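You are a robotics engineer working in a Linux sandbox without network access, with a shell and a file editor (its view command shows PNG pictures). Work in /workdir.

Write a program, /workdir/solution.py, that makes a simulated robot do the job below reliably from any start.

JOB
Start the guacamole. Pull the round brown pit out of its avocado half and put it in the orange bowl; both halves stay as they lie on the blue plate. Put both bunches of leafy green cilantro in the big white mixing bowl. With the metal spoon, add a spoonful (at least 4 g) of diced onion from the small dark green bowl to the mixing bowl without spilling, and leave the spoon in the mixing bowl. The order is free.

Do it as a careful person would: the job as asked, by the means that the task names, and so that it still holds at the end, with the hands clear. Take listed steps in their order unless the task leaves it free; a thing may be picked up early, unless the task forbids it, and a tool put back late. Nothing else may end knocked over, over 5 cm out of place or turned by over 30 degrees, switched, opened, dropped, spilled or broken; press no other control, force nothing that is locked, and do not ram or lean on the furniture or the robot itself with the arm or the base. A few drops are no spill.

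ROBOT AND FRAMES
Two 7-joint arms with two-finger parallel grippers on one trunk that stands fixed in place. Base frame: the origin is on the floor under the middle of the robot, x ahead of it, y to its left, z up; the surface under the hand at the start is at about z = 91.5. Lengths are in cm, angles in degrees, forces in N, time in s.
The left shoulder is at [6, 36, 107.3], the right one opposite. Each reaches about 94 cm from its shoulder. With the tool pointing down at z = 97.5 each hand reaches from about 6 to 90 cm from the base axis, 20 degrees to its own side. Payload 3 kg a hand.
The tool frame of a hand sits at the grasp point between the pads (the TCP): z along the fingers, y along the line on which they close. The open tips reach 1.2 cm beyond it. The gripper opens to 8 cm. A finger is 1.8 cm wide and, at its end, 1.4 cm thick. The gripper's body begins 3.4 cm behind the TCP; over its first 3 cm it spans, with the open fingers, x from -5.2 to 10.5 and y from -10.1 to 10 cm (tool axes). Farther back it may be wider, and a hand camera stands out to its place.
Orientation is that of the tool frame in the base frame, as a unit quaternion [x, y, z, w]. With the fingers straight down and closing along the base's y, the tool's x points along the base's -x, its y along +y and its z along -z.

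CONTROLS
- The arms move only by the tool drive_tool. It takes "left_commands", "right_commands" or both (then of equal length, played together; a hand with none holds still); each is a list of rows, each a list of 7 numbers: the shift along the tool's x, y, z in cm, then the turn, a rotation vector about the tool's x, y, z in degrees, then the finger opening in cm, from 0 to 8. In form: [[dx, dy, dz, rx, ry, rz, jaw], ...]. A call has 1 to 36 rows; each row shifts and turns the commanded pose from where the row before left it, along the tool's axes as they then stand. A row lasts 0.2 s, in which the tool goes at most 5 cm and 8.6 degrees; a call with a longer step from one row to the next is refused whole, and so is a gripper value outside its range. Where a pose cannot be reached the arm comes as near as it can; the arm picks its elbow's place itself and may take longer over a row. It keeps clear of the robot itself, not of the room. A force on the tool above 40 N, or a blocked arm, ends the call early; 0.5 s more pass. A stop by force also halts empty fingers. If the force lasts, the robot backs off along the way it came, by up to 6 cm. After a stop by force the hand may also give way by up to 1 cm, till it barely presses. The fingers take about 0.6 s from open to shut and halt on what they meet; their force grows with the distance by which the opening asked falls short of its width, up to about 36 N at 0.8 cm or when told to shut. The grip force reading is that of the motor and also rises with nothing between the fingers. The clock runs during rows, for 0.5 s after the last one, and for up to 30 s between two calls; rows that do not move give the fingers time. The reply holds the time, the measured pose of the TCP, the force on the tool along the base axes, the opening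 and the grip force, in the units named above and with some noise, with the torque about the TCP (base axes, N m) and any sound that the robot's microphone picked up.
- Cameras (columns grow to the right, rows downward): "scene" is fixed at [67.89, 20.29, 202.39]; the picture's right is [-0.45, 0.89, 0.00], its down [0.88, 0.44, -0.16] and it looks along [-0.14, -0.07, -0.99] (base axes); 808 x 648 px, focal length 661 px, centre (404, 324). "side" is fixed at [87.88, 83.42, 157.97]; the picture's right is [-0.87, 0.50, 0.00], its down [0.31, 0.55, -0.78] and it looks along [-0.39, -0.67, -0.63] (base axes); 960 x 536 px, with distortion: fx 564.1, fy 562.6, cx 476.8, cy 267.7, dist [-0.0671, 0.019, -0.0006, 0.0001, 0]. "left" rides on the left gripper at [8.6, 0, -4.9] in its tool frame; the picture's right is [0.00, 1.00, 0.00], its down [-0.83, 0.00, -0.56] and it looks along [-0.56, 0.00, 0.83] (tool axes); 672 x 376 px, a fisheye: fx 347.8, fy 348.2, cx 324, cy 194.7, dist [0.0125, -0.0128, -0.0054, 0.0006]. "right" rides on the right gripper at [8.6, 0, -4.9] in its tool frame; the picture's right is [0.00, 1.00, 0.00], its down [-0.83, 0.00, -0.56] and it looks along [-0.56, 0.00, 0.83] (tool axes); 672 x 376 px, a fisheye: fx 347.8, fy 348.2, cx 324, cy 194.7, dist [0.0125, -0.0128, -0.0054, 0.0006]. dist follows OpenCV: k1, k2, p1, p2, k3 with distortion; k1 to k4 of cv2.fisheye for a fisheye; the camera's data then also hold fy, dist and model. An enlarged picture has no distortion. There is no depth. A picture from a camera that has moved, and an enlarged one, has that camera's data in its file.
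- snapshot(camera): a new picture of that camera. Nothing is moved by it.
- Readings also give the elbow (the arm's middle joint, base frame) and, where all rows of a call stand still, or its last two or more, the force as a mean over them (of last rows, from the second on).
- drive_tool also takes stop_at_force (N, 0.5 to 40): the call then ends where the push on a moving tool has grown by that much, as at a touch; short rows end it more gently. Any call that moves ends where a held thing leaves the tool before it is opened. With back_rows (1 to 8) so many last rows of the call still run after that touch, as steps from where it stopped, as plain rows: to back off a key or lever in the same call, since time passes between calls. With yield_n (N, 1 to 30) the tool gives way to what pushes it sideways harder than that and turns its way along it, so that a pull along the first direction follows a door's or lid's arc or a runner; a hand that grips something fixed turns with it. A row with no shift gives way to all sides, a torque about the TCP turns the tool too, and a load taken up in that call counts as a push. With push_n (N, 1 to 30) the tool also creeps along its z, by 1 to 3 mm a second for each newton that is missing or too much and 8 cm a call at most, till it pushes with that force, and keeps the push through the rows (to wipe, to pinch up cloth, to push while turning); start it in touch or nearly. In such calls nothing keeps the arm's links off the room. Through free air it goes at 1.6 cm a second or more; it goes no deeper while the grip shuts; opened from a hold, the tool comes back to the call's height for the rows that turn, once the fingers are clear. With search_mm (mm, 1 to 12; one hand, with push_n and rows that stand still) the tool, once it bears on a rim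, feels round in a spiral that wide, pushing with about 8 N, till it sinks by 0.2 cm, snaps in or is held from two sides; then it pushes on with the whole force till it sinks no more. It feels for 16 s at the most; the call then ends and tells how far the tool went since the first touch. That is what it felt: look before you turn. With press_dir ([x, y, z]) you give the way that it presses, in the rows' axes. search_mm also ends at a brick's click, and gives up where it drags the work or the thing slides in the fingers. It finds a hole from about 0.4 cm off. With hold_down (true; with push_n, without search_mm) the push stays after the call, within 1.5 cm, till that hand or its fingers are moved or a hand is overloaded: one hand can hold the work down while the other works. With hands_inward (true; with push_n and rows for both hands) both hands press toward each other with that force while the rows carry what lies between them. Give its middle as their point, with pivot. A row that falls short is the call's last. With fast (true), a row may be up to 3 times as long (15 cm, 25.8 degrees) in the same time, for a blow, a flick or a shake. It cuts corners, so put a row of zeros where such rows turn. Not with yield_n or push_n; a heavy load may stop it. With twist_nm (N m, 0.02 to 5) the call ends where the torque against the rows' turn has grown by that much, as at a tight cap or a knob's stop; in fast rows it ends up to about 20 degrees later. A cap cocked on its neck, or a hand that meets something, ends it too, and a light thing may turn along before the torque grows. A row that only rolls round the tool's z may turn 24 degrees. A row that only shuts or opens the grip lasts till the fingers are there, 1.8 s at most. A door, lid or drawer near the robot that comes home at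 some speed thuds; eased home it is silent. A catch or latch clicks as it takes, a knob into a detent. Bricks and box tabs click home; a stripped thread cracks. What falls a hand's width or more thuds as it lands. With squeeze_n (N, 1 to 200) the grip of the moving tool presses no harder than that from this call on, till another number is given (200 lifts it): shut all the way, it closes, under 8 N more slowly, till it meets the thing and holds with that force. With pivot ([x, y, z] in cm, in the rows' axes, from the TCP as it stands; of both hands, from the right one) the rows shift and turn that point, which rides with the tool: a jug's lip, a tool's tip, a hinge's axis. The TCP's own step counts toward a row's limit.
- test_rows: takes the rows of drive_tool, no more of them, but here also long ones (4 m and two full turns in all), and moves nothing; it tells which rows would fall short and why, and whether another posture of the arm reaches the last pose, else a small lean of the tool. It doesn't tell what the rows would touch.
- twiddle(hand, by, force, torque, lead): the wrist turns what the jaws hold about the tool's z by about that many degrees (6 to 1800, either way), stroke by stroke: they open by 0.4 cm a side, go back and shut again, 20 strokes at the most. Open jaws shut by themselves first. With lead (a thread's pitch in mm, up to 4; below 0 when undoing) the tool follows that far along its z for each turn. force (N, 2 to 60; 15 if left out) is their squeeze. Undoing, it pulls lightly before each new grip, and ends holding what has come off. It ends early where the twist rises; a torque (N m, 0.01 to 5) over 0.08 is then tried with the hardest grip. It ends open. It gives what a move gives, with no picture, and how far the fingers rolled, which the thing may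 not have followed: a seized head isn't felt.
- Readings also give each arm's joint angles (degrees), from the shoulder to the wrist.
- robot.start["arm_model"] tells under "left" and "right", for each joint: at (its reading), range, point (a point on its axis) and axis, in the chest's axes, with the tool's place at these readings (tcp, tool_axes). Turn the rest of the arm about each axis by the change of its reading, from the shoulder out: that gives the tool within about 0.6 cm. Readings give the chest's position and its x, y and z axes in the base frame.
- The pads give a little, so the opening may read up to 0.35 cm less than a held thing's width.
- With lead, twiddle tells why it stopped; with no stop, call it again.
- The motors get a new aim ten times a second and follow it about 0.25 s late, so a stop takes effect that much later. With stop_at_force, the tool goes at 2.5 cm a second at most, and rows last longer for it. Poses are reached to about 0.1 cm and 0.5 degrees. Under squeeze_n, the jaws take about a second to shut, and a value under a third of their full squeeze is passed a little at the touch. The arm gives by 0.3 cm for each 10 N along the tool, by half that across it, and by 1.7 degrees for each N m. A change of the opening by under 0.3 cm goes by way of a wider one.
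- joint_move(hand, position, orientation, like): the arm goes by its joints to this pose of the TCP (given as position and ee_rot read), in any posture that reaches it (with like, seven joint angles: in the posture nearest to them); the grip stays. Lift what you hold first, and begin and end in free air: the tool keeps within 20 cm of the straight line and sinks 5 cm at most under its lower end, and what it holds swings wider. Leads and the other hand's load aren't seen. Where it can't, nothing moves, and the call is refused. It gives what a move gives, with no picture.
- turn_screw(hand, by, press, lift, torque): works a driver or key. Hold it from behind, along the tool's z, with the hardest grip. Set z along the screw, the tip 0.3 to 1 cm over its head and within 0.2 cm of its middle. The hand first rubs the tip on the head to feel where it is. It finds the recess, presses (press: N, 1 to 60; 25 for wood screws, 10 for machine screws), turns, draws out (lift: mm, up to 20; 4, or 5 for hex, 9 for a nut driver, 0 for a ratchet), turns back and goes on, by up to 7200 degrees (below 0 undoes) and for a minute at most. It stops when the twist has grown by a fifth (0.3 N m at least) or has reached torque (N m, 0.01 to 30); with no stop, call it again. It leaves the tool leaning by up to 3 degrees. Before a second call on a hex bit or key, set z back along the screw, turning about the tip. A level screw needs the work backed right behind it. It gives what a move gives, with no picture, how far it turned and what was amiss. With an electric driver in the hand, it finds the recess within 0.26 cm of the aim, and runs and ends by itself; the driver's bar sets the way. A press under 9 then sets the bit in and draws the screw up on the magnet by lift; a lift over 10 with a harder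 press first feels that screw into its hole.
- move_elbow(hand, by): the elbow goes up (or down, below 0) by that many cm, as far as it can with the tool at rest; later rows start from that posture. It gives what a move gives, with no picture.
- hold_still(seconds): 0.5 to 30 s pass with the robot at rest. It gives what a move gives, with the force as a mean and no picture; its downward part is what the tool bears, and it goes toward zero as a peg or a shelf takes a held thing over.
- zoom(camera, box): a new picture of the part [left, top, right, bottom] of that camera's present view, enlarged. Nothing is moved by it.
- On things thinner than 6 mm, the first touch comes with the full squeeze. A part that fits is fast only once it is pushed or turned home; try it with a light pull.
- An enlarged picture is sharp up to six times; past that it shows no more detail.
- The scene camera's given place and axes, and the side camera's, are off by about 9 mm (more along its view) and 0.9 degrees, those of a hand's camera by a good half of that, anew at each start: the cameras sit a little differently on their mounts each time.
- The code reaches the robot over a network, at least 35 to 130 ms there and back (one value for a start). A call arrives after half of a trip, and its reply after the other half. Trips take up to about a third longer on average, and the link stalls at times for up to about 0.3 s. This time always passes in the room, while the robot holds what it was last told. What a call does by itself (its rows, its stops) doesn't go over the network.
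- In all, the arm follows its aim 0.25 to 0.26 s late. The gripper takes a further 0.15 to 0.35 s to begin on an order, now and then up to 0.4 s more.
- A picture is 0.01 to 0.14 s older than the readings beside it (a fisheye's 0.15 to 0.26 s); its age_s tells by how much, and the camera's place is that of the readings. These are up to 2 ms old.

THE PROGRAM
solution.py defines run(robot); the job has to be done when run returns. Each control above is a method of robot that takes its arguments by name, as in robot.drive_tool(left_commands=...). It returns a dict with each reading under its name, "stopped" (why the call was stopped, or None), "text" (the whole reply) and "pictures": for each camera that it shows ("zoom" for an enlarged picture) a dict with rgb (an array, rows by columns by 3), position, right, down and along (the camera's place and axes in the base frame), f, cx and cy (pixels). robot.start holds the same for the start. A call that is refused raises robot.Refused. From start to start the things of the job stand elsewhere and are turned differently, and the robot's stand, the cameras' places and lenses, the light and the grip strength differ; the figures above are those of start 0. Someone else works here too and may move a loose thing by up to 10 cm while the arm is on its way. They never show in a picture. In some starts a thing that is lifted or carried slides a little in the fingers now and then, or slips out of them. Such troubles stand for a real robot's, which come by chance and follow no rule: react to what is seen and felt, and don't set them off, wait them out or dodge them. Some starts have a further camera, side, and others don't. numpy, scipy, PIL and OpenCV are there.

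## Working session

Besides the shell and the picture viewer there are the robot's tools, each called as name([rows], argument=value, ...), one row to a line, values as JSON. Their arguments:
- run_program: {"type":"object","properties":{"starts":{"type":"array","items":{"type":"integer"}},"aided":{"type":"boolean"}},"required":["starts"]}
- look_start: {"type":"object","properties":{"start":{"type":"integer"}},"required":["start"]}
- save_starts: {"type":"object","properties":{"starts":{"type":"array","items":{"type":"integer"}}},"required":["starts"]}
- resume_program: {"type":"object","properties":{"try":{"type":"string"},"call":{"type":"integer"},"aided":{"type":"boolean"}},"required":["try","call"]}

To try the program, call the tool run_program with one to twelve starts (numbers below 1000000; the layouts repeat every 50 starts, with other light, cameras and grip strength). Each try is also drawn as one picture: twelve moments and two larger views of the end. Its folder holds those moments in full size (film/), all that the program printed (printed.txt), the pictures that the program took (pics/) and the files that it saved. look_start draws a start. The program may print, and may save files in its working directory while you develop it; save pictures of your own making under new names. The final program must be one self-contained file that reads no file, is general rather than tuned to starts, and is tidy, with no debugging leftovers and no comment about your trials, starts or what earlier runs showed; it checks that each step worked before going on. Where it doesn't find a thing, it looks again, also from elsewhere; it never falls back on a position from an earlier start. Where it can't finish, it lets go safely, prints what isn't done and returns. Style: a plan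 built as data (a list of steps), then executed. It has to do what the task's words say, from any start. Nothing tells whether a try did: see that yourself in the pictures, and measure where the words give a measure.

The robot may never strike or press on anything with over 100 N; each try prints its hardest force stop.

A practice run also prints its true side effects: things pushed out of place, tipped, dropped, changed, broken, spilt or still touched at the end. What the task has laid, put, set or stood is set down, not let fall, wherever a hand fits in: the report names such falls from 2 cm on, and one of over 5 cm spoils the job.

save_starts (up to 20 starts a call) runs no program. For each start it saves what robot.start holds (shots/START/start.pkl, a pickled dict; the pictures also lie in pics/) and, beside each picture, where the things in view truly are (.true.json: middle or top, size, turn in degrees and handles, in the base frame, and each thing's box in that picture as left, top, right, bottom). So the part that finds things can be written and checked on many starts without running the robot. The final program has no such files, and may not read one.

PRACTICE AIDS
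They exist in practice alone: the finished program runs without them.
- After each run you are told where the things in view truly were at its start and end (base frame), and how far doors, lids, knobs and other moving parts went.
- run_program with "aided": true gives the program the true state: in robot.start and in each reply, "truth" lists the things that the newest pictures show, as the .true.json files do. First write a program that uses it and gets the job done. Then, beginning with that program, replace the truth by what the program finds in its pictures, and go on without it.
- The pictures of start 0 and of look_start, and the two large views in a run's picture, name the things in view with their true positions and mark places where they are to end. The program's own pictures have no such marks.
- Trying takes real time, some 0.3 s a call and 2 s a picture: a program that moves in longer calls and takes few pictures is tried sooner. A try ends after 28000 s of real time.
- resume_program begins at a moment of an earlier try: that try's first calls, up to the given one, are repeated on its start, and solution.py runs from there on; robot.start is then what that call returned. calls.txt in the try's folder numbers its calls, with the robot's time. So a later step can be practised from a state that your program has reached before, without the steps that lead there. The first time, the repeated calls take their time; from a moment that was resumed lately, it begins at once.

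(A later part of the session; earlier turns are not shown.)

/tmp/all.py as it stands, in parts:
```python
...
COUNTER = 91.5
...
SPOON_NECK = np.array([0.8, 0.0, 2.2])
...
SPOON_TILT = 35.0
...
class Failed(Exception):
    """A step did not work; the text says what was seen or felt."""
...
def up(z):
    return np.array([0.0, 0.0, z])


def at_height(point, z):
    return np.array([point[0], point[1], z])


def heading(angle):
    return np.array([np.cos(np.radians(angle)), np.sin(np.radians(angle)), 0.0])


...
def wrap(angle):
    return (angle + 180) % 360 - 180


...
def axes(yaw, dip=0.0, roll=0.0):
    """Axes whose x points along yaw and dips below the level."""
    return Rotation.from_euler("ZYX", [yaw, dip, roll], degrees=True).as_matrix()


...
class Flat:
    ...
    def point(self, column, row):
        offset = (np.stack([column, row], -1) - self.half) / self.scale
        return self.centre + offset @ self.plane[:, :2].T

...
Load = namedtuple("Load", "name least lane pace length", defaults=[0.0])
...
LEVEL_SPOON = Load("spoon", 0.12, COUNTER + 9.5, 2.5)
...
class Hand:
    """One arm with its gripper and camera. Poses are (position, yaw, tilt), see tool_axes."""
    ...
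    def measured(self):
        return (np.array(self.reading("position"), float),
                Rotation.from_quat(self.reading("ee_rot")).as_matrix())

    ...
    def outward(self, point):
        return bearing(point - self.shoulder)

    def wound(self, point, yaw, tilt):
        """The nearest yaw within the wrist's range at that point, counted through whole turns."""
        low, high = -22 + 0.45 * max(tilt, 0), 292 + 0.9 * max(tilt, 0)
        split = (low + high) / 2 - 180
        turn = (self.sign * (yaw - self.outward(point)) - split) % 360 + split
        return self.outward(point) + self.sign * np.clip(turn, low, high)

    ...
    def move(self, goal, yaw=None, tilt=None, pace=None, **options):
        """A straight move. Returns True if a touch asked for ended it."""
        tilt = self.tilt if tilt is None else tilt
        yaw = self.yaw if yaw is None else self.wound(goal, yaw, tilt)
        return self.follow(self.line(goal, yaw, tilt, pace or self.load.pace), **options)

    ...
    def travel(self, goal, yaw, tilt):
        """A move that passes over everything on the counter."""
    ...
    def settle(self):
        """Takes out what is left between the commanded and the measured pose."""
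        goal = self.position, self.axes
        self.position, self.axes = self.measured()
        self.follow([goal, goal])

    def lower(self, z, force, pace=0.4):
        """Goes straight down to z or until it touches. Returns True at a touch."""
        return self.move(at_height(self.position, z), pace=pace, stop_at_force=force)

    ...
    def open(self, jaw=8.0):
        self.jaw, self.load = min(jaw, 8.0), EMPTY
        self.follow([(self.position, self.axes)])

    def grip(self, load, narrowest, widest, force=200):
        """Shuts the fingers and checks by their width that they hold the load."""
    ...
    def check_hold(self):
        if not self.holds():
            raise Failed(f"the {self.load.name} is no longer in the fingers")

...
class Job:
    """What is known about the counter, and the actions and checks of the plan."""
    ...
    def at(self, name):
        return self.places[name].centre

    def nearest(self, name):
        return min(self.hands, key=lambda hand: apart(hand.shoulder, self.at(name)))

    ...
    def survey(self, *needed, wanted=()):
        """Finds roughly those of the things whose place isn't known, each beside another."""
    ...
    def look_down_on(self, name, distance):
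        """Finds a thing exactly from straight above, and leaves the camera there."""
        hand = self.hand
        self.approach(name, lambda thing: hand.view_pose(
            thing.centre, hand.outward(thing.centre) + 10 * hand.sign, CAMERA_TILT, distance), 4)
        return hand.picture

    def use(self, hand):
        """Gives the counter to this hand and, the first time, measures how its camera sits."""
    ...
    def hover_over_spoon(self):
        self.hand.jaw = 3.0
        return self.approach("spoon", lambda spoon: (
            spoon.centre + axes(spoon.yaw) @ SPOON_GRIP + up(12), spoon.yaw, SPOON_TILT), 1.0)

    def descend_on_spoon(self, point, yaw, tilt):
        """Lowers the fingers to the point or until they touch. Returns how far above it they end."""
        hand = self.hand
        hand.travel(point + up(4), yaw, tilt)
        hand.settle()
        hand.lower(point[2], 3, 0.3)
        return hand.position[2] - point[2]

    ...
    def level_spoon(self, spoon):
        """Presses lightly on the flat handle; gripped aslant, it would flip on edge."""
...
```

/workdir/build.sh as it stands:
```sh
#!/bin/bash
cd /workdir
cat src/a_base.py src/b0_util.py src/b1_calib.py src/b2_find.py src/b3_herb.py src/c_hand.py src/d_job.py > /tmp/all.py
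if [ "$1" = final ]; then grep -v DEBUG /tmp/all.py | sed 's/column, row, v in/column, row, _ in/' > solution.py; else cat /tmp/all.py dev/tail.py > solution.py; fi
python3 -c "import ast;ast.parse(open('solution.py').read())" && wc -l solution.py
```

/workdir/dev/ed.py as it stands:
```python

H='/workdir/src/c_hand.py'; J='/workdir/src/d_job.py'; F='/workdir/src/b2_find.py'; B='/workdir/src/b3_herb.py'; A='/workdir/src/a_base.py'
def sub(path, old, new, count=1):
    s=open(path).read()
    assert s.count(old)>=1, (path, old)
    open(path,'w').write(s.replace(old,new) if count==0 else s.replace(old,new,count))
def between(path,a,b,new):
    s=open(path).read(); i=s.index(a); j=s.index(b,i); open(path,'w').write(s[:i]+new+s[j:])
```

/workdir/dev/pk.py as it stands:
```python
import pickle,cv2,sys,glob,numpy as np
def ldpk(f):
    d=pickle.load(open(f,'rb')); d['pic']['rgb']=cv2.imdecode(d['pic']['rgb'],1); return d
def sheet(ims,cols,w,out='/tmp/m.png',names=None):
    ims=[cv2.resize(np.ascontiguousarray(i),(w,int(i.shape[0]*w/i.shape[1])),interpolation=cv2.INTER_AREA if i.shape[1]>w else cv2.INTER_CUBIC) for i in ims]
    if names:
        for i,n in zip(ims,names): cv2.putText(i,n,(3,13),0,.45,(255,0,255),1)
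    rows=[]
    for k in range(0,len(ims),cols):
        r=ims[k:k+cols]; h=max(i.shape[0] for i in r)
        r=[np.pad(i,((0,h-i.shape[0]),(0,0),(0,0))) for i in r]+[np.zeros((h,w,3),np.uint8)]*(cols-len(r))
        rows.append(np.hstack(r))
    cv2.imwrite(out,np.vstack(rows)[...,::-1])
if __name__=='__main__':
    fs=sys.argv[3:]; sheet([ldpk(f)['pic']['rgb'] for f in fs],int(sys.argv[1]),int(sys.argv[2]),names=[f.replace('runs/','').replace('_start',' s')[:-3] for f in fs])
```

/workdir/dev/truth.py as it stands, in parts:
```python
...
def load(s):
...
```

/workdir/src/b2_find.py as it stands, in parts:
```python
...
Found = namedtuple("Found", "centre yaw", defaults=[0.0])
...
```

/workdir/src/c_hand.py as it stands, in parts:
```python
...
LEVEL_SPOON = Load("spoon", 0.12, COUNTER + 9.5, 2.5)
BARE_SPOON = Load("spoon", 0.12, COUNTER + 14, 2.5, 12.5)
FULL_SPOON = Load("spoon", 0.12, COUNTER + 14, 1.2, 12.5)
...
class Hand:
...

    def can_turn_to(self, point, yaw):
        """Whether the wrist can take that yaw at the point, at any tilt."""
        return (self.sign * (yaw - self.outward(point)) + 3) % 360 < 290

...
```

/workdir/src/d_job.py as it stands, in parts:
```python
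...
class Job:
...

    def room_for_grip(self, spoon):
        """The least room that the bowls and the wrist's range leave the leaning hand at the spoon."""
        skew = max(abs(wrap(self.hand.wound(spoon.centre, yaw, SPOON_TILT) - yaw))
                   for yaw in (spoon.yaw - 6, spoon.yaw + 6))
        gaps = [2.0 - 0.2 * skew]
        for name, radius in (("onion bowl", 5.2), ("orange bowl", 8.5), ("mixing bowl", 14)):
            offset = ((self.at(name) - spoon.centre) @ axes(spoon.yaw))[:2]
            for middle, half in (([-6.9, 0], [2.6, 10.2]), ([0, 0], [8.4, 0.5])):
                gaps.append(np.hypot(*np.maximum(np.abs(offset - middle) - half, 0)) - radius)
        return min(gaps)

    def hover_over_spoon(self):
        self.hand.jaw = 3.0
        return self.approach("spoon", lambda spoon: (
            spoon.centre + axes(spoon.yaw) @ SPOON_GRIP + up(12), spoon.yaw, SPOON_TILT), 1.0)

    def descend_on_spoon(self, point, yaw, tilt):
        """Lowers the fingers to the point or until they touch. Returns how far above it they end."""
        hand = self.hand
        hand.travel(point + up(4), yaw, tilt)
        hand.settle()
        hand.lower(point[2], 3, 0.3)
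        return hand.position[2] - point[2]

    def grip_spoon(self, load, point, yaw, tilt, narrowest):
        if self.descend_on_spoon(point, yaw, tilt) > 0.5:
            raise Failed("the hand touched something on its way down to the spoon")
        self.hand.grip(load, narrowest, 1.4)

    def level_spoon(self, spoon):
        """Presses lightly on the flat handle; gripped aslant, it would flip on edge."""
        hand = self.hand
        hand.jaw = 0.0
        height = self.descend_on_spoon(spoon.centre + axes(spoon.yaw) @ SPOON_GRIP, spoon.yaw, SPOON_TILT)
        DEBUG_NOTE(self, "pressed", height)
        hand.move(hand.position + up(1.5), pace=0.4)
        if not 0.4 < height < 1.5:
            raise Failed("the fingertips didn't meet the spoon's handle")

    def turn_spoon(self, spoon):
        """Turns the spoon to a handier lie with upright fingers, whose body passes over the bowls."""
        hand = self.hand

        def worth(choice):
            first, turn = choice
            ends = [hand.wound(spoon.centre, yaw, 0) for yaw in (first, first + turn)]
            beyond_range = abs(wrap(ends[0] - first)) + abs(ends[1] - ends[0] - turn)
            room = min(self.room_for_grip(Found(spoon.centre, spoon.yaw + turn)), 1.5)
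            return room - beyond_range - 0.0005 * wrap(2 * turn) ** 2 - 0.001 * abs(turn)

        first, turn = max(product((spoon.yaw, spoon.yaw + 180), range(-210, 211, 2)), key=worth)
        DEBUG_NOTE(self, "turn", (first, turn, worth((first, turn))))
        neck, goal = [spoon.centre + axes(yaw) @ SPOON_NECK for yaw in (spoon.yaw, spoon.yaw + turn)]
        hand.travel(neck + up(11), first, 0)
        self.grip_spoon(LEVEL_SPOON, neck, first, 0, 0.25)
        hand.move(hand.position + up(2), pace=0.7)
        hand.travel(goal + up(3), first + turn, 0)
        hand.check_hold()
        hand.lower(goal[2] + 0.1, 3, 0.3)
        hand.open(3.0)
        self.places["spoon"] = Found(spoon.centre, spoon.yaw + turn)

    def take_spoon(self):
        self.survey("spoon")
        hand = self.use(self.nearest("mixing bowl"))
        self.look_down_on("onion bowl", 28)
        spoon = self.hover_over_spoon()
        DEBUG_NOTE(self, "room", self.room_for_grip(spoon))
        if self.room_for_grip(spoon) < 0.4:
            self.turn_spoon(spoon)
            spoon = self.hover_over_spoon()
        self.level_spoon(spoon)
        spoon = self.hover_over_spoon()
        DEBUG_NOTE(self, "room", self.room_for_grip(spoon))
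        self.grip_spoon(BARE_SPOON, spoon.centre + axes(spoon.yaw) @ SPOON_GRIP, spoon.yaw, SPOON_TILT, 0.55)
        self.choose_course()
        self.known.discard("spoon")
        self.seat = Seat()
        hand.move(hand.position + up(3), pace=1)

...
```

```bash
cd /workdir && cp -r src /tmp/src_045 && ls runs/045_start76 | grep -v '\.pk$' && python3 - <<'E'
exec(open('dev/ed.py').read())
between(J,'    def room_for_grip(self, spoon):','    def hover_over_spoon(self):','''    def gap_to_bowls(self, spoon, middle, half):
        """The least gap between the bowls and a box, given along and across the lying spoon."""
        gaps = []
        for name, radius in (("onion bowl", 5.2), ("orange bowl", 8.5), ("mixing bowl", 14)):
            offset = ((self.at(name) - spoon.centre) @ axes(spoon.yaw))[:2]
            gaps.append(np.hypot(*np.maximum(np.abs(offset - [middle, 0]) - half, 0)) - radius)
        return min(gaps)

    def room_for_grip(self, spoon):
        """The least room that the bowls and the wrist's range leave the leaning hand at the spoon."""
        skew = max(self.hand.skew(spoon.centre, spoon.yaw + margin, SPOON_TILT) for margin in (-6, 6))
        return min(2.0 - 0.3 * skew, self.gap_to_bowls(spoon, -6.9, [2.6, 10.2]))

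''')
between(J,'    def descend_on_spoon(self, point, yaw, tilt):','    def level_spoon(self, spoon):','''    def descend_on_spoon(self, point, yaw, tilt):
        """Lowers the fingers to the point or until they touch. Returns how far above it they end."""
        hand = self.hand
        if hand.skew(point, yaw, tilt) > 4:
            raise Failed("the wrist doesn't turn as far as the spoon lies")
        hand.travel(point + up(4), yaw, tilt)
        hand.settle()
        if not hand.lower(point[2], 3, 0.3) and hand.measured()[0][2] > point[2] + 0.08:
            hand.settle()
        return hand.position[2] - point[2]

    def grip_spoon(self, load, point, yaw, tilt, narrowest):
        if self.descend_on_spoon(point, yaw, tilt) > 0.5:
            raise Failed("the hand touched something on its way down to the spoon")
        self.hand.grip(load, narrowest, 1.4)

''')
between(J,'    def turn_spoon(self, spoon):','        self.level_spoon(spoon)','''    def best_turn(self, spoon):
        """The hand's first yaw and the turn that bring the spoon to, or near to, a handier lie."""
        hand, choices = self.hand, []
        for yaw, wish in product((spoon.yaw, spoon.yaw + 180), range(-180, 180, 2)):
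            first, last = [hand.wound(spoon.centre, end, 0) for end in (yaw, yaw + wish)]
            lies = [Found(spoon.centre, spoon.yaw + turn) for turn in (wish, last - first)]
            room = min(1.5, self.room_for_grip(lies[0]),
                       *[self.gap_to_bowls(lie, 0, [8.4, 0.5]) for lie in lies])
            cost = (abs(wrap(first - yaw)) + 0.03 * abs(wrap(last - yaw - wish))
                    + 0.0005 * wrap(2 * wish) ** 2 + 0.001 * abs(last - first))
            choices.append((room - cost, first, last - first))
        DEBUG_NOTE(self, "turn", max(choices))
        return max(choices)[1:]

    def turn_spoon(self, spoon, first, turn):
        """Turns the spoon where it lies with upright fingers, whose body passes over the bowls."""
        hand = self.hand
        neck, goal = [spoon.centre + axes(yaw) @ SPOON_NECK for yaw in (spoon.yaw, spoon.yaw + turn)]
        hand.travel(neck + up(11), first, 0)
        self.grip_spoon(LEVEL_SPOON, neck, first, 0, 0.25)
        hand.move(hand.position + up(2), pace=0.7)
        hand.travel(goal + up(3), first + turn, 0)
        hand.check_hold()
        hand.lower(goal[2] + 0.1, 3, 0.3)
        hand.open(3.0)
        self.places["spoon"] = Found(spoon.centre, spoon.yaw + turn)

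    def take_spoon(self):
        self.survey("spoon")
        hand = self.use(self.nearest("mixing bowl"))
        self.look_down_on("onion bowl", 28)
        spoon = self.hover_over_spoon()
        for _ in range(3):
            DEBUG_NOTE(self, "room", self.room_for_grip(spoon))
            if self.room_for_grip(spoon) > 0.4:
                break
            self.turn_spoon(spoon, *self.best_turn(spoon))
            spoon = self.hover_over_spoon()
''')
sub(H,'''    def can_turn_to(self, point, yaw):''','''    def skew(self, point, yaw, tilt):
        """By how much that yaw lies beyond the wrist's range."""
        return abs(wrap(self.wound(point, yaw, tilt) - yaw))

    def can_turn_to(self, point, yaw):''')
sub(H,'BARE_SPOON = Load("spoon", 0.12, COUNTER + 14, 2.5, 12.5)','BARE_SPOON = Load("spoon", 0.12, COUNTER + 19, 2.5, 12.5)')
E
./build.sh && cat > /tmp/lie2.py <<'E'
exec(open('/workdir/dev/env.py').read())
def DEBUG_NOTE(*a): pass
rng=np.random.default_rng(0)
bad=0;n=0;cnt={}
for s in range(900,950):
    T=json.load(open(f'/workdir/shots/{s}/pics/000_scene.true.json')); T=T['things'] if isinstance(T,dict) else T
    D={t['name']:t for t in T}
    if not all(k in D for k in('spoon','onion prep bowl','serving bowl','mixing bowl')): continue
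    P=lambda n: at_height(D[n]['centre'],COUNTER)
    job=Job.__new__(Job); h=Hand.__new__(Hand); h.sign=1; h.shoulder=np.array([6,36,107.3]); job.hand=h
    job.places={'onion bowl':Found(P('onion prep bowl')),'orange bowl':Found(P('serving bowl')),'mixing bowl':Found(P('mixing bowl'))}
    c=P('spoon'); y=D['spoon']['yaw']
    hh=np.array(D['spoon']['handles'][0])-np.array(D['spoon']['centre'])
    if np.dot(hh[:2],heading(y)[:2])>0: y+=180
    sp=Found(c,y); seq=[]
    for k in range(3):
        r=job.room_for_grip(sp)
        if r>0.4: break
        f,t=job.best_turn(sp); seq.append((round(r,1),round(t))); sp=Found(c,sp.yaw+t)
    if seq: print(s-900,seq,'room %.1f foot %.1f rel %.0f'%(job.room_for_grip(sp),job.gap_to_bowls(sp,0,[8.4,.5]),(sp.yaw-h.outward(c))%360))
E
python3 /tmp/lie2.py
```

```text
calls.txt
film
film.png
log.txt
pics
printed.txt
solution.py
1443 solution.pyTraceback (most recent call last):
  File "/tmp/lie2.py", line 10, in <module>
    job=Job.__new__(Job); h=Hand.__new__(Hand); h.sign=1; h.shoulder=np.array([6,36,107.3]); job.hand=h
        ^^^
NameError: name 'Job' is not defined
```

```bash
cd /workdir && cat dev/env.py | head -20; sed -i "1a exec(open('/workdir/src/c_hand.py').read()); exec(open('/workdir/src/d_job.py').read())" /tmp/lie2.py && python3 /tmp/lie2.py
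```

```text
import sys,glob,pickle,time,json
sys.path.insert(0,'/workdir/dev')
from pk import *
DEBUG=[]
for f in ['/workdir/src/a_base.py']+sorted(glob.glob('/workdir/src/b*.py')): exec(compile(open(f).read(),f,'exec'))
np.set_printoptions(precision=2,suppress=True,linewidth=200)
RUNS=sorted(glob.glob('/workdir/runs/02[01]_start*'))
def frame_of(d): return Rotation.from_quat(d['read'][d['cam']+'_ee_rot']).as_matrix()
def mounts(run):
    f=run+'/mounts.pkl'
    try: return pickle.load(open(f,'rb'))
    except FileNotFoundError: pass
    M={}
    for side in('left','right'):
        fs=sorted(glob.glob(run+f'/v*_cal{side}?.pk'))
        if not fs: continue
        ds=[ldpk(x) for x in fs]; views=[(Picture(d['pic']),frame_of(d)) for d in ds]
        p=views[0][0]; spot=p.position+p.axes[:,2]*28
        t=time.time(); M[side]=camera_mount(views,spot); print(run[-12:],side,M[side]*[1,1,1,57.3,57.3,57.3] if M[side] is not None else None,DEBUG[-1],round(time.time()-t,1))
    pickle.dump(M,open(f,'wb')); return M
6 [(np.float64(-3.8), -180)] room 2.0 foot 5.9 rel 98
7 [(np.float64(-0.6), -12)] room 1.6 foot 7.3 rel 137
10 [(np.float64(-1.3), -170)] room 1.6 foot 5.3 rel 302
20 [(np.float64(-5.2), -180)] room 1.9 foot 3.3 rel 25
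23 [(np.float64(-2.2), 159)] room 2.0 foot 9.7 rel 292
25 [(np.float64(-1.0), -180)] room 2.0 foot 8.5 rel 80
26 [(np.float64(-5.2), -166), (np.float64(-0.9), -20)] room 1.9 foot 5.0 rel 318
27 [(np.float64(-0.9), -14)] room 1.7 foot 5.2 rel 99
28 [(np.float64(-5.2), 160)] room 2.0 foot 6.8 rel 292
29 [(np.float64(-1.2), -170), (np.float64(0.1), -8)] room 1.4 foot 9.2 rel 150
30 [(np.float64(-3.2), -180)] room 1.6 foot 5.1 rel 291
31 [(np.float64(-1.9), 177), (np.float64(-0.2), 10)] room 1.6 foot 5.0 rel 302
33 [(np.float64(-1.0), 170)] room 1.5 foot 5.7 rel 110
36 [(np.float64(-1.5), -180)] room 1.5 foot 5.2 rel 101
37 [(np.float64(-1.3), -16)] room 1.7 foot 3.8 rel 102
38 [(np.float64(-1.1), -14)] room 1.5 foot 7.3 rel 132
39 [(np.float64(-4.0), 169)] room 2.0 foot 6.8 rel 292
41 [(np.float64(-1.0), 170)] room 1.8 foot 6.0 rel 111
46 [(np.float64(-2.2), 172)] room 1.7 foot 3.8 rel 111
```

```bash
cd /workdir && sed -i 's/0.03 \* abs(wrap(last - yaw - wish))/0.05 * abs(wrap(last - yaw - wish))/' src/d_job.py && ./build.sh && python3 /tmp/lie2.py | grep '), (' | sed 's/np.float64//g'
```

```text
1443 solution.py
26 [((-5.2), -166), ((-0.9), -20)] room 1.9 foot 5.0 rel 318
29 [((-1.2), -170), ((0.1), -8)] room 1.4 foot 9.2 rel 150
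```

run_program(starts=[76,126,129,131,110,123,128,139,106,120,141,133])

```text
start 76: the program ran to its end; ended at 434 s after 191 calls; force stops 0; side effects: none; picture: runs/046_start76/film.png
truly, at the start (base frame, cm): avocado pit middle [77.0, 35.2, 95.3], turned 180.0 degrees; serving bowl middle [51.1, 41.6, 94.3], turned 149.0 degrees; cilantro bunch middle [69.8, -26.5, 96.7], turned 180.0 degrees; mixing bowl middle [77.0, 14.5, 96.3], turned 180.0 degrees; cilantro bunch middle [69.1, -32.1, 97.3], turned 180.0 degrees; spoon middle [46.6, 15.7, 92.4], turned 117.0 degrees; onion prep bowl middle [59.5, 12.0, 94.0], turned 180.0 degrees; unpitted avocado flesh middle [75.8, 35.0, 93.6], turned -172.0 degrees; avocado skin middle [75.8, 35.0, 93.5], turned -172.0 degrees; pitted avocado flesh middle [75.9, 43.0, 93.6], turned 12.0 degrees; avocado skin middle [75.9, 43.0, 93.5], turned 12.0 degrees; blue plate middle [76.0, 39.0, 92.5], turned 180.0 degrees
truly, at the end (base frame, cm): avocado pit middle [51.2, 41.6, 94.1], turned 180.0 degrees; serving bowl middle [51.1, 41.6, 94.3], turned 149.0 degrees; cilantro bunch middle [71.6, 16.8, 97.4], turned -145.0 degrees; mixing bowl middle [77.0, 14.5, 96.3], turned -180.0 degrees; cilantro bunch middle [77.7, 10.4, 100.6], turned -159.0 degrees; spoon middle [74.6, 12.4, 97.4], turned 36.0 degrees; onion prep bowl middle [59.5, 12.0, 94.0], turned 180.0 degrees; lime half middle [65.4, -37.8, 94.8], turned -140.0 degrees
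truly, parts that move: dishwasher power button slides from 0 (shut) to 2 (open) mm: -0 at the start, -0 to -0 on the way, -0 at the end; dishwasher start button slides from 0 (shut) to 2 (open) mm: -0 at the start, -0 to -0 on the way, -0 at the end; kettle switch turns from 0 (shut) to 14 (open) degrees: 0 at the start, 0 to 0 on the way, 0 at the end; kettle lid turns from 0 (shut) to 82 (open) degrees: -0 at the start, -0 to -0 on the way, -0 at the end
Every step is done and checked.

start 126: the program ran to its end; ended at 422 s after 188 calls; force stops 0; side effects: none; picture: runs/046_start126/film.png
truly, at the start (base frame, cm): avocado pit middle [77.0, 35.2, 95.3], turned 180.0 degrees; serving bowl middle [51.1, 41.6, 94.3], turned 149.0 degrees; cilantro bunch middle [69.8, -26.5, 96.7], turned 180.0 degrees; mixing bowl middle [77.0, 14.5, 96.3], turned 180.0 degrees; cilantro bunch middle [69.1, -32.1, 97.3], turned 180.0 degrees; spoon middle [46.6, 15.7, 92.4], turned 117.0 degrees; onion prep bowl middle [59.5, 12.0, 94.0], turned 180.0 degrees; cutting board middle [72.3, -24.0, 92.5], turned -179.0 degrees; lime half middle [65.4, -37.8, 94.8], turned -140.0 degrees; red onion middle [82.5, -19.7, 96.8], turned -160.0 degrees; lime half middle [71.8, -38.4, 94.8], turned 180.0 degrees; pepper shaker middle [83.6, -30.3, 98.0], turned -95.0 degrees; salt shaker middle [80.6, -36.2, 98.0], turned -95.0 degrees; dishwasher power button middle [51.2, -13.0, 82.5], slid to -0.0 (shut 0.0, open 0.2); unpitted avocado flesh middle [75.8, 35.0, 93.6], turned -172.0 degrees; dishwasher start button middle [51.2, -19.0, 82.5], slid to -0.0 (shut 0.0, open 0.2)
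truly, at the end (base frame, cm): avocado pit middle [51.2, 41.6, 94.1], turned 180.0 degrees; serving bowl middle [51.1, 41.6, 94.3], turned 149.0 degrees; cilantro bunch middle [71.7, 16.7, 97.4], turned -144.0 degrees; mixing bowl middle [77.0, 14.5, 96.3], turned 180.0 degrees; cilantro bunch middle [78.6, 12.0, 100.2], turned -138.0 degrees; spoon middle [74.5, 12.1, 97.5], turned 35.0 degrees; onion prep bowl middle [59.5, 12.0, 94.0], turned 180.0 degrees; lime half middle [65.4, -37.8, 94.8], turned -140.0 degrees
truly, parts that move: dishwasher power button slides from 0 (shut) to 2 (open) mm: -0 at the start, -0 to -0 on the way, -0 at the end; dishwasher start button slides from 0 (shut) to 2 (open) mm: -0 at the start, -0 to -0 on the way, -0 at the end; kettle switch turns from 0 (shut) to 14 (open) degrees: 0 at the start, 0 to 0 on the way, 0 at the end; kettle lid turns from 0 (shut) to 82 (open) degrees: -0 at the start, -0 to -0 on the way, -0 at the end
Every step is done and checked.

start 129: the program ran to its end; ended at 475 s after 218 calls; force stops 0; side effects: none; picture: runs/046_start129/film.png
truly, at the start (base frame, cm): avocado pit middle [77.0, 30.2, 95.3], turned 180.0 degrees; serving bowl middle [49.6, 28.5, 94.3], turned -141.0 degrees; cilantro bunch middle [69.8, -31.5, 96.7], turned 180.0 degrees; mixing bowl middle [77.0, 9.5, 96.3], turned 180.0 degrees; cilantro bunch middle [69.1, -37.1, 97.3], turned 180.0 degrees; spoon middle [44.9, 4.3, 92.4], turned -71.0 degrees; onion prep bowl middle [59.0, 9.8, 94.0], turned 1.0 degrees; unpitted avocado flesh middle [75.8, 30.0, 93.6], turned -172.0 degrees; avocado skin middle [75.8, 30.0, 93.5], turned -172.0 degrees; lime half middle [65.4, -42.8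, 94.8], turned -140.0 degrees; pitted avocado flesh middle [75.9, 38.0, 93.6], turned 12.0 degrees; avocado skin middle [75.9, 38.0, 93.5], turned 12.0 degrees; blue plate middle [76.0, 34.0, 92.5], turned 180.0 degrees; cutting board middle [72.3, -29.0, 92.5], turned -179.0 degrees; lime half middle [71.8, -43.4, 94.8], turned 180.0 degrees; red onion middle [82.5, -24.7, 96.8], turned -160.0 degrees
truly, at the end (base frame, cm): avocado pit middle [49.7, 28.5, 94.1], turned 180.0 degrees; serving bowl middle [49.6, 28.5, 94.3], turned -141.0 degrees; cilantro bunch middle [72.2, 11.8, 97.3], turned -149.0 degrees; mixing bowl middle [77.0, 9.5, 96.3], turned 180.0 degrees; cilantro bunch middle [78.5, 7.1, 100.6], turned -143.0 degrees; spoon middle [75.2, 7.2, 97.2], turned 32.0 degrees; onion prep bowl middle [59.0, 9.8, 94.0], turned 1.0 degrees; lime half middle [65.4, -42.8, 94.8], turned -140.0 degrees
truly, parts that move: dishwasher power button slides from 0 (shut) to 2 (open) mm: -0 at the start, -0 to -0 on the way, -0 at the end; kettle switch turns from 0 (shut) to 14 (open) degrees: 0 at the start, 0 to 0 on the way, 0 at the end; dishwasher start button slides from 0 (shut) to 2 (open) mm: -0 at the start, -0 to -0 on the way, -0 at the end; kettle lid turns from 0 (shut) to 82 (open) degrees: -0 at the start, -0 to -0 on the way, -0 at the end
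Every step is done and checked.

start 131: the program ran to its end; ended at 477 s after 207 calls; force stops 0; side effects: none; picture: runs/046_start131/film.png
truly, at the start (base frame, cm): avocado pit middle [77.0, 35.2, 95.3], turned 180.0 degrees; serving bowl middle [53.7, 45.1, 94.3], turned 154.0 degrees; cilantro bunch middle [69.8, -26.5, 96.7], turned -180.0 degrees; mixing bowl middle [77.0, 14.5, 96.3], turned -180.0 degrees; cilantro bunch middle [69.1, -32.1, 97.3], turned 180.0 degrees; spoon middle [46.9, 14.6, 92.4], turned 87.0 degrees; onion prep bowl middle [57.8, 12.9, 94.0], turned 108.0 degrees; cutting board middle [72.4, -24.0, 92.5], turned -179.0 degrees; lime half middle [65.4, -37.8, 94.8], turned -140.0 degrees; red onion middle [82.5, -19.7, 96.8], turned -160.0 degrees; lime half middle [71.8, -38.4, 94.8], turned -180.0 degrees; pepper shaker middle [83.6, -30.3, 98.0], turned -95.0 degrees; salt shaker middle [80.6, -36.2, 98.0], turned -95.0 degrees; unpitted avocado flesh middle [75.8, 35.0, 93.6], turned -172.0 degrees; avocado skin middle [75.8, 35.0, 93.5], turned -172.0 degrees; pitted avocado flesh middle [75.9, 43.0, 93.6], turned 12.0 degrees
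truly, at the end (base frame, cm): avocado pit middle [53.7, 45.3, 94.1], turned 180.0 degrees; serving bowl middle [53.7, 45.1, 94.3], turned 154.0 degrees; cilantro bunch middle [71.7, 16.8, 97.4], turned -145.0 degrees; mixing bowl middle [77.0, 14.5, 96.3], turned -180.0 degrees; cilantro bunch middle [78.5, 12.1, 100.1], turned -138.0 degrees; spoon middle [74.2, 11.8, 97.6], turned 36.0 degrees; onion prep bowl middle [57.8, 12.9, 94.0], turned 109.0 degrees; lime half middle [65.4, -37.8, 94.8], turned -140.0 degrees
truly, parts that move: dishwasher start button slides from 0 (shut) to 2 (open) mm: -0 at the start, -0 to -0 on the way, -0 at the end; dishwasher power button slides from 0 (shut) to 2 (open) mm: -0 at the start, -0 to -0 on the way, -0 at the end; kettle switch turns from 0 (shut) to 14 (open) degrees: 0 at the start, 0 to 0 on the way, 0 at the end; kettle lid turns from 0 (shut) to 82 (open) degrees: -0 at the start, -0 to -0 on the way, -0 at the end
Every step is done and checked.

start 110: the program ran to its end; ended at 380 s after 173 calls; force stops 0; side effects: none; picture: runs/046_start110/film.png
truly, at the start (base frame, cm): avocado pit middle [77.0, 35.2, 95.3], turned 180.0 degrees; serving bowl middle [53.4, 45.5, 94.3], turned 143.0 degrees; cilantro bunch middle [69.8, -26.5, 96.7], turned 180.0 degrees; mixing bowl middle [77.0, 14.5, 96.3], turned 180.0 degrees; cilantro bunch middle [69.1, -32.1, 97.3], turned 180.0 degrees; spoon middle [48.4, 13.7, 92.4], turned 84.0 degrees; onion prep bowl middle [59.5, 12.0, 94.0], turned 180.0 degrees; unpitted avocado flesh middle [75.8, 35.0, 93.6], turned -172.0 degrees; avocado skin middle [75.8, 35.0, 93.5], turned -172.0 degrees; pitted avocado flesh middle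 [75.9, 43.0, 93.6], turned 12.0 degrees; avocado skin middle [75.9, 43.0, 93.5], turned 12.0 degrees; blue plate middle [76.0, 39.0, 92.5], turned 180.0 degrees
truly, at the end (base frame, cm): avocado pit middle [53.6, 45.3, 94.1], turned -180.0 degrees; serving bowl middle [53.4, 45.5, 94.3], turned 143.0 degrees; cilantro bunch middle [71.9, 17.0, 97.3], turned -146.0 degrees; mixing bowl middle [77.0, 14.5, 96.3], turned -180.0 degrees; cilantro bunch middle [76.9, 14.7, 100.4], turned -152.0 degrees; spoon middle [75.3, 11.7, 97.3], turned 32.0 degrees; onion prep bowl middle [59.5, 12.0, 94.0], turned 180.0 degrees; lime half middle [65.4, -37.8, 94.8], turned -140.0 degrees
truly, parts that move: dishwasher power button slides from 0 (shut) to 2 (open) mm: -0 at the start, -0 to -0 on the way, -0 at the end; dishwasher start button slides from 0 (shut) to 2 (open) mm: -0 at the start, -0 to -0 on the way, -0 at the end; kettle switch turns from 0 (shut) to 14 (open) degrees: 0 at the start, 0 to 0 on the way, 0 at the end; kettle lid turns from 0 (shut) to 82 (open) degrees: -0 at the start, -0 to -0 on the way, -0 at the end
Every step is done and checked.

start 123: the program ran to its end; ended at 384 s after 171 calls; force stops 0; side effects: none; picture: runs/046_start123/film.png
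truly, at the start (base frame, cm): avocado pit middle [77.0, 35.2, 95.3], turned 180.0 degrees; serving bowl middle [50.6, 46.9, 94.3], turned -112.0 degrees; cilantro bunch middle [69.8, -26.5, 96.7], turned 180.0 degrees; mixing bowl middle [77.0, 14.5, 96.3], turned 180.0 degrees; cilantro bunch middle [69.1, -32.1, 97.3], turned 180.0 degrees; spoon middle [44.4, 16.8, 92.4], turned 106.0 degrees; onion prep bowl middle [59.5, 12.0, 94.0], turned 180.0 degrees; unpitted avocado flesh middle [75.8, 35.0, 93.6], turned -172.0 degrees; avocado skin middle [75.8, 35.0, 93.5], turned -172.0 degrees
truly, at the end (base frame, cm): avocado pit middle [50.7, 46.7, 94.1], turned -180.0 degrees; serving bowl middle [50.6, 46.9, 94.3], turned -112.0 degrees; cilantro bunch middle [71.7, 16.9, 97.4], turned -146.0 degrees; mixing bowl middle [77.0, 14.5, 96.3], turned 180.0 degrees; cilantro bunch middle [76.6, 10.8, 100.2], turned -162.0 degrees; spoon middle [74.2, 12.0, 97.5], turned 34.0 degrees; onion prep bowl middle [59.5, 12.0, 94.0], turned 180.0 degrees; lime half middle [65.4, -37.8, 94.8], turned -140.0 degrees
truly, parts that move: dishwasher power button slides from 0 (shut) to 2 (open) mm: -0 at the start, -0 to -0 on the way, -0 at the end; dishwasher start button slides from 0 (shut) to 2 (open) mm: -0 at the start, -0 to -0 on the way, -0 at the end; kettle switch turns from 0 (shut) to 14 (open) degrees: 0 at the start, 0 to 0 on the way, 0 at the end; kettle lid turns from 0 (shut) to 82 (open) degrees: -0 at the start, -0 to -0 on the way, -0 at the end
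Every step is done and checked.

start 128: the program ran to its end; ended at 374 s after 170 calls; force stops 0; side effects: none; picture: runs/046_start128/film.png
truly, at the start (base frame, cm): avocado pit middle [77.0, 35.2, 95.3], turned 180.0 degrees; serving bowl middle [49.9, 47.0, 94.3], turned -101.0 degrees; cilantro bunch middle [69.8, -26.5, 96.7], turned 180.0 degrees; mixing bowl middle [77.0, 14.5, 96.3], turned 180.0 degrees; cilantro bunch middle [69.1, -32.1, 97.3], turned 180.0 degrees; spoon middle [45.5, 17.0, 92.4], turned 106.0 degrees; onion prep bowl middle [57.6, 11.0, 94.0], turned -14.0 degrees; cutting board middle [72.3, -24.0, 92.5], turned -179.0 degrees; lime half middle [65.4, -37.8, 94.8], turned -140.0 degrees; red onion middle [82.5, -19.7, 96.8], turned -160.0 degrees; unpitted avocado flesh middle [75.8, 35.0, 93.6], turned -172.0 degrees; avocado skin middle [75.8, 35.0, 93.5], turned -172.0 degrees; lime half middle [71.8, -38.4, 94.8], turned 180.0 degrees; pepper shaker middle [83.6, -30.3, 98.0], turned -95.0 degrees; pitted avocado flesh middle [75.9, 43.0, 93.6], turned 12.0 degrees; avocado skin middle [75.9, 43.0, 93.5], turned 12.0 degrees
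truly, at the end (base frame, cm): avocado pit middle [50.0, 46.8, 94.1], turned 180.0 degrees; serving bowl middle [49.9, 47.0, 94.3], turned -101.0 degrees; cilantro bunch middle [72.1, 16.5, 97.3], turned -146.0 degrees; mixing bowl middle [77.0, 14.5, 96.3], turned 180.0 degrees; cilantro bunch middle [76.1, 10.4, 100.3], turned -169.0 degrees; spoon middle [74.6, 12.2, 97.4], turned 31.0 degrees; onion prep bowl middle [57.6, 11.0, 94.0], turned -14.0 degrees; lime half middle [65.4, -37.8, 94.8], turned -140.0 degrees
truly, parts that move: dishwasher power button slides from 0 (shut) to 2 (open) mm: -0 at the start, -0 to -0 on the way, -0 at the end; dishwasher start button slides from 0 (shut) to 2 (open) mm: -0 at the start, -0 to -0 on the way, -0 at the end; kettle switch turns from 0 (shut) to 14 (open) degrees: 0 at the start, 0 to 0 on the way, 0 at the end; kettle lid turns from 0 (shut) to 82 (open) degrees: -0 at the start, -0 to -0 on the way, -0 at the end
Every step is done and checked.

start 139: the program ran to its end; ended at 456 s after 198 calls; force stops 0; side effects: cilantro bunch was let fall 4 cm into its place; picture: runs/046_start139/film.png
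truly, at the start (base frame, cm): avocado pit middle [77.0, 30.2, 95.3], turned 180.0 degrees; serving bowl middle [53.1, 36.6, 94.3], turned 157.0 degrees; cilantro bunch middle [69.8, -31.5, 96.7], turned 180.0 degrees; mixing bowl middle [77.0, 9.5, 96.3], turned 180.0 degrees; cilantro bunch middle [69.1, -37.1, 97.3], turned 180.0 degrees; spoon middle [47.6, 13.4, 92.4], turned 94.0 degrees; onion prep bowl middle [59.5, 7.0, 94.0], turned 180.0 degrees; pitted avocado flesh middle [75.9, 38.0, 93.6], turned 12.0 degrees; avocado skin middle [75.9, 38.0, 93.5], turned 12.0 degrees; unpitted avocado flesh middle [75.8, 30.0, 93.6], turned -172.0 degrees; avocado skin middle [75.8, 30.0, 93.5], turned -172.0 degrees; blue plate middle [76.0, 34.0, 92.5], turned 180.0 degrees; cutting board middle [72.3, -29.0, 92.5], turned -179.0 degrees; lime half middle [65.4, -42.8, 94.8], turned -140.0 degrees; red onion middle [82.5, -24.7, 96.8], turned -160.0 degrees; lime half middle [71.8, -43.4, 94.8], turned 180.0 degrees
truly, at the end (base frame, cm): avocado pit middle [53.1, 36.6, 94.1], turned -180.0 degrees; serving bowl middle [53.1, 36.6, 94.3], turned 157.0 degrees; cilantro bunch middle [71.8, 11.7, 97.3], turned -144.0 degrees; mixing bowl middle [77.0, 9.5, 96.3], turned 180.0 degrees; cilantro bunch middle [77.0, 3.6, 100.1], turned -157.0 degrees; spoon middle [74.5, 7.0, 97.5], turned 37.0 degrees; onion prep bowl middle [59.4, 6.9, 94.0], turned -180.0 degrees; avocado middle [55.0, 70.0, 94.7], turned 180.0 degrees; lime half middle [65.4, -42.8, 94.8], turned -140.0 degrees
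truly, parts that move: kettle switch turns from 0 (shut) to 14 (open) degrees: 0 at the start, 0 to 0 on the way, 0 at the end; dishwasher start button slides from 0 (shut) to 2 (open) mm: -0 at the start, -0 to -0 on the way, -0 at the end; kettle lid turns from 0 (shut) to 82 (open) degrees: -0 at the start, -0 to -0 on the way, -0 at the end; dishwasher power button slides from 0 (shut) to 2 (open) mm: -0 at the start, -0 to -0 on the way, -0 at the end
Every step is done and checked.

start 106: the program ran to its end; ended at 850 s after 372 calls; force stops 0; side effects: none; picture: runs/046_start106/film.png
truly, at the start (base frame, cm): avocado pit middle [72.0, 35.2, 95.3], turned 180.0 degrees; serving bowl middle [50.0, 38.0, 94.3], turned 180.0 degrees; cilantro bunch middle [64.8, -26.5, 96.7], turned 180.0 degrees; mixing bowl middle [72.0, 14.5, 96.3], turned 180.0 degrees; cilantro bunch middle [64.1, -32.1, 97.3], turned 180.0 degrees; spoon middle [40.3, 10.3, 92.4], turned -119.0 degrees; onion prep bowl middle [54.5, 12.0, 94.0], turned 180.0 degrees; unpitted avocado flesh middle [70.8, 35.0, 93.6], turned -172.0 degrees; avocado skin middle [70.8, 35.0, 93.5], turned -172.0 degrees; pitted avocado flesh middle [70.9, 43.0, 93.6], turned 12.0 degrees; avocado skin middle [70.9, 43.0, 93.5], turned 12.0 degrees; blue plate middle [71.0, 39.0, 92.5], turned 180.0 degrees; cutting board middle [67.3, -24.0, 92.5], turned -179.0 degrees; lime half middle [60.4, -37.8, 94.8], turned -140.0 degrees
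truly, at the end (base frame, cm): avocado pit middle [50.0, 37.8, 94.1], turned -179.0 degrees; serving bowl middle [50.0, 38.0, 94.3], turned -180.0 degrees; cilantro bunch middle [68.1, 17.8, 100.1], turned -161.0 degrees; mixing bowl middle [72.0, 14.5, 96.3], turned 180.0 degrees; cilantro bunch middle [71.4, 12.6, 100.1], turned -158.0 degrees; spoon middle [42.7, 19.9, 92.4], turned 39.0 degrees; onion prep bowl middle [54.5, 12.0, 94.0], turned 180.0 degrees; lime half middle [60.4, -37.8, 94.8], turned -140.0 degrees; avocado middle [50.0, 75.0, 94.7], turned 180.0 degrees
truly, parts that move: dishwasher power button slides from 0 (shut) to 2 (open) mm: -0 at the start, -0 to -0 on the way, -0 at the end; dishwasher start button slides from 0 (shut) to 2 (open) mm: -0 at the start, -0 to -0 on the way, -0 at the end; kettle switch turns from 0 (shut) to 14 (open) degrees: 0 at the start, 0 to 0 on the way, 0 at the end; cutlery drawer slides from 0 (shut) to 360 (open) mm: 0 at the start, 0 to 0 on the way, 0 at the end; kettle lid turns from 0 (shut) to 82 (open) degrees: -0 at the start, -0 to -0 on the way, -0 at the end
Trouble with a spoonful of onion and the spoon in the mixing bowl: the left hand stopped in row 5 (left hand): the held thing left the tool; the commanded pose is now the measured one.
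Trouble with a spoonful of onion and the spoon in the mixing bowl: the left hand stopped in row 3 (left hand): the held thing left the tool; the commanded pose is now the measured one.
Trouble with a spoonful of onion and the spoon in the mixing bowl: the left hand stopped in row 9 (left hand): the held thing left the tool; the commanded pose is now the measured one.
Trouble with a spoonful of onion and the spoon in the mixing bowl: the hand touched something on its way down to the spoon.
Trouble with a spoonful of onion and the spoon in the mixing bowl: the spoon is no longer in the fingers.
Trouble with a spoonful of onion and the spoon in the mixing bowl: the spoon isn't firm in the fingers.
Not done: a spoonful of onion and the spoon in the mixing bowl.

start 120: the program ran to its end; ended at 1036 s after 433 calls; force stops 0; side effects: none; picture: runs/046_start120/film.png
truly, at the start (base frame, cm): avocado pit middle [77.0, 25.2, 95.3], turned 180.0 degrees; serving bowl middle [52.9, 31.4, 94.3], turned 121.0 degrees; cilantro bunch middle [69.8, -36.5, 96.7], turned 180.0 degrees; mixing bowl middle [77.0, 4.5, 96.3], turned 180.0 degrees; cilantro bunch middle [69.1, -42.1, 97.3], turned 180.0 degrees; spoon middle [52.4, 11.5, 92.4], turned 177.0 degrees; onion prep bowl middle [59.5, 2.0, 94.0], turned 180.0 degrees; pitted avocado flesh middle [75.9, 33.0, 93.6], turned 12.0 degrees; avocado skin middle [75.9, 33.0, 93.5], turned 12.0 degrees; unpitted avocado flesh middle [75.8, 25.0, 93.6], turned -172.0 degrees; avocado skin middle [75.8, 25.0, 93.5], turned -172.0 degrees; blue plate middle [76.0, 29.0, 92.5], turned 180.0 degrees; cutting board middle [72.3, -34.0, 92.5], turned -179.0 degrees; red onion middle [82.5, -29.7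, 96.8], turned -160.0 degrees; lime half middle [65.4, -47.8, 94.8], turned -140.0 degrees; pepper shaker middle [83.6, -40.3, 98.0], turned -95.0 degrees
truly, at the end (base frame, cm): avocado pit middle [52.9, 31.3, 94.1], turned 180.0 degrees; serving bowl middle [52.9, 31.4, 94.3], turned 121.0 degrees; cilantro bunch middle [73.4, 7.8, 100.0], turned -164.0 degrees; mixing bowl middle [77.0, 4.5, 96.3], turned 180.0 degrees; cilantro bunch middle [75.5, 2.9, 99.9], turned -168.0 degrees; spoon middle [59.2, 12.6, 92.4], turned 5.0 degrees; onion prep bowl middle [59.7, 1.9, 94.0], turned -179.0 degrees; avocado middle [55.0, 65.0, 94.7], turned 180.0 degrees; lime half middle [65.4, -47.8, 94.8], turned -140.0 degrees
truly, parts that move: kettle switch turns from 0 (shut) to 14 (open) degrees: 0 at the start, 0 to 0 on the way, 0 at the end; dishwasher power button slides from 0 (shut) to 2 (open) mm: -0 at the start, -0 to -0 on the way, -0 at the end; dishwasher start button slides from 0 (shut) to 2 (open) mm: -0 at the start, -0 to -0 on the way, -0 at the end; kettle lid turns from 0 (shut) to 82 (open) degrees: -0 at the start, -0 to -0 on the way, -0 at the end
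Trouble with a spoonful of onion and the spoon in the mixing bowl: the fingertips didn't meet the spoon's handle.
Trouble with a spoonful of onion and the spoon in the mixing bowl: the hand touched something on its way down to the spoon.
Trouble with a spoonful of onion and the spoon in the mixing bowl: the hand touched something on its way down to the spoon.
Trouble with a spoonful of onion and the spoon in the mixing bowl: the hand touched something on its way down to the spoon.
Trouble with a spoonful of onion and the spoon in the mixing bowl: the hand touched something on its way down to the spoon.
Trouble with a spoonful of onion and the spoon in the mixing bowl: the hand touched something on its way down to the spoon.
Not done: a spoonful of onion and the spoon in the mixing bowl.

start 141: the program ran to its end; ended at 387 s after 175 calls; force stops 0; side effects: none; picture: runs/046_start141/film.png
truly, at the start (base frame, cm): avocado pit middle [77.0, 40.2, 95.3], turned 180.0 degrees; serving bowl middle [50.8, 47.8, 94.3], turned 138.0 degrees; cilantro bunch middle [69.8, -21.5, 96.7], turned 180.0 degrees; mixing bowl middle [77.0, 19.5, 96.3], turned 180.0 degrees; cilantro bunch middle [69.1, -27.1, 97.3], turned 180.0 degrees; spoon middle [47.6, 15.5, 92.4], turned -85.0 degrees; onion prep bowl middle [59.5, 17.0, 94.0], turned 180.0 degrees; lime half middle [65.4, -32.8, 94.8], turned -140.0 degrees; cutting board middle [72.3, -19.0, 92.5], turned -179.0 degrees; lime half middle [71.8, -33.4, 94.8], turned 180.0 degrees; red onion middle [82.5, -14.7, 96.8], turned -160.0 degrees; salt shaker middle [80.6, -31.2, 98.0], turned -95.0 degrees; pepper shaker middle [83.6, -25.3, 98.0], turned -95.0 degrees
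truly, at the end (base frame, cm): avocado pit middle [50.7, 47.7, 94.1], turned 180.0 degrees; serving bowl middle [50.8, 47.8, 94.3], turned 138.0 degrees; cilantro bunch middle [71.9, 20.8, 97.2], turned -135.0 degrees; mixing bowl middle [77.0, 19.5, 96.3], turned -180.0 degrees; cilantro bunch middle [76.7, 15.2, 100.3], turned -164.0 degrees; spoon middle [76.2, 18.1, 96.5], turned 38.0 degrees; onion prep bowl middle [59.5, 17.0, 94.0], turned 180.0 degrees
truly, parts that move: kettle switch turns from 0 (shut) to 14 (open) degrees: 0 at the start, 0 to 0 on the way, 0 at the end; dishwasher power button slides from 0 (shut) to 2 (open) mm: -0 at the start, -0 to -0 on the way, -0 at the end; dishwasher start button slides from 0 (shut) to 2 (open) mm: -0 at the start, -0 to -0 on the way, -0 at the end; kettle lid turns from 0 (shut) to 82 (open) degrees: -0 at the start, -0 to -0 on the way, -0 at the end
Every step is done and checked.

start 133: the program ran to its end; ended at 385 s after 171 calls; force stops 0; side effects: none; picture: runs/046_start133/film.png
truly, at the start (base frame, cm): avocado pit middle [77.0, 35.2, 95.3], turned 180.0 degrees; serving bowl middle [51.2, 38.5, 94.3], turned 97.0 degrees; cilantro bunch middle [69.8, -26.5, 96.7], turned -180.0 degrees; mixing bowl middle [77.0, 14.5, 96.3], turned -180.0 degrees; cilantro bunch middle [69.1, -32.1, 97.3], turned 180.0 degrees; spoon middle [47.1, 13.7, 92.4], turned -88.0 degrees; onion prep bowl middle [58.7, 14.4, 94.0], turned -98.0 degrees; unpitted avocado flesh middle [75.8, 35.0, 93.6], turned -172.0 degrees; avocado skin middle [75.8, 35.0, 93.5], turned -172.0 degrees; pitted avocado flesh middle [75.9, 43.0, 93.6], turned 12.0 degrees; avocado skin middle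 [75.9, 43.0, 93.5], turned 12.0 degrees
truly, at the end (base frame, cm): avocado pit middle [51.3, 38.2, 94.1], turned 180.0 degrees; serving bowl middle [51.2, 38.5, 94.3], turned 97.0 degrees; cilantro bunch middle [72.0, 16.9, 97.3], turned -148.0 degrees; mixing bowl middle [77.0, 14.5, 96.3], turned -180.0 degrees; cilantro bunch middle [78.5, 11.8, 100.3], turned -141.0 degrees; spoon middle [74.5, 11.8, 97.5], turned 34.0 degrees; onion prep bowl middle [58.7, 14.4, 94.0], turned -98.0 degrees; lime half middle [65.4, -37.8, 94.8], turned -140.0 degrees
truly, parts that move: dishwasher power button slides from 0 (shut) to 2 (open) mm: -0 at the start, -0 to -0 on the way, -0 at the end; dishwasher start button slides from 0 (shut) to 2 (open) mm: -0 at the start, -0 to -0 on the way, -0 at the end; kettle switch turns from 0 (shut) to 14 (open) degrees: 0 at the start, 0 to 0 on the way, 0 at the end; kettle lid turns from 0 (shut) to 82 (open) degrees: -0 at the start, -0 to -0 on the way, -0 at the end
Every step is done and checked.
```

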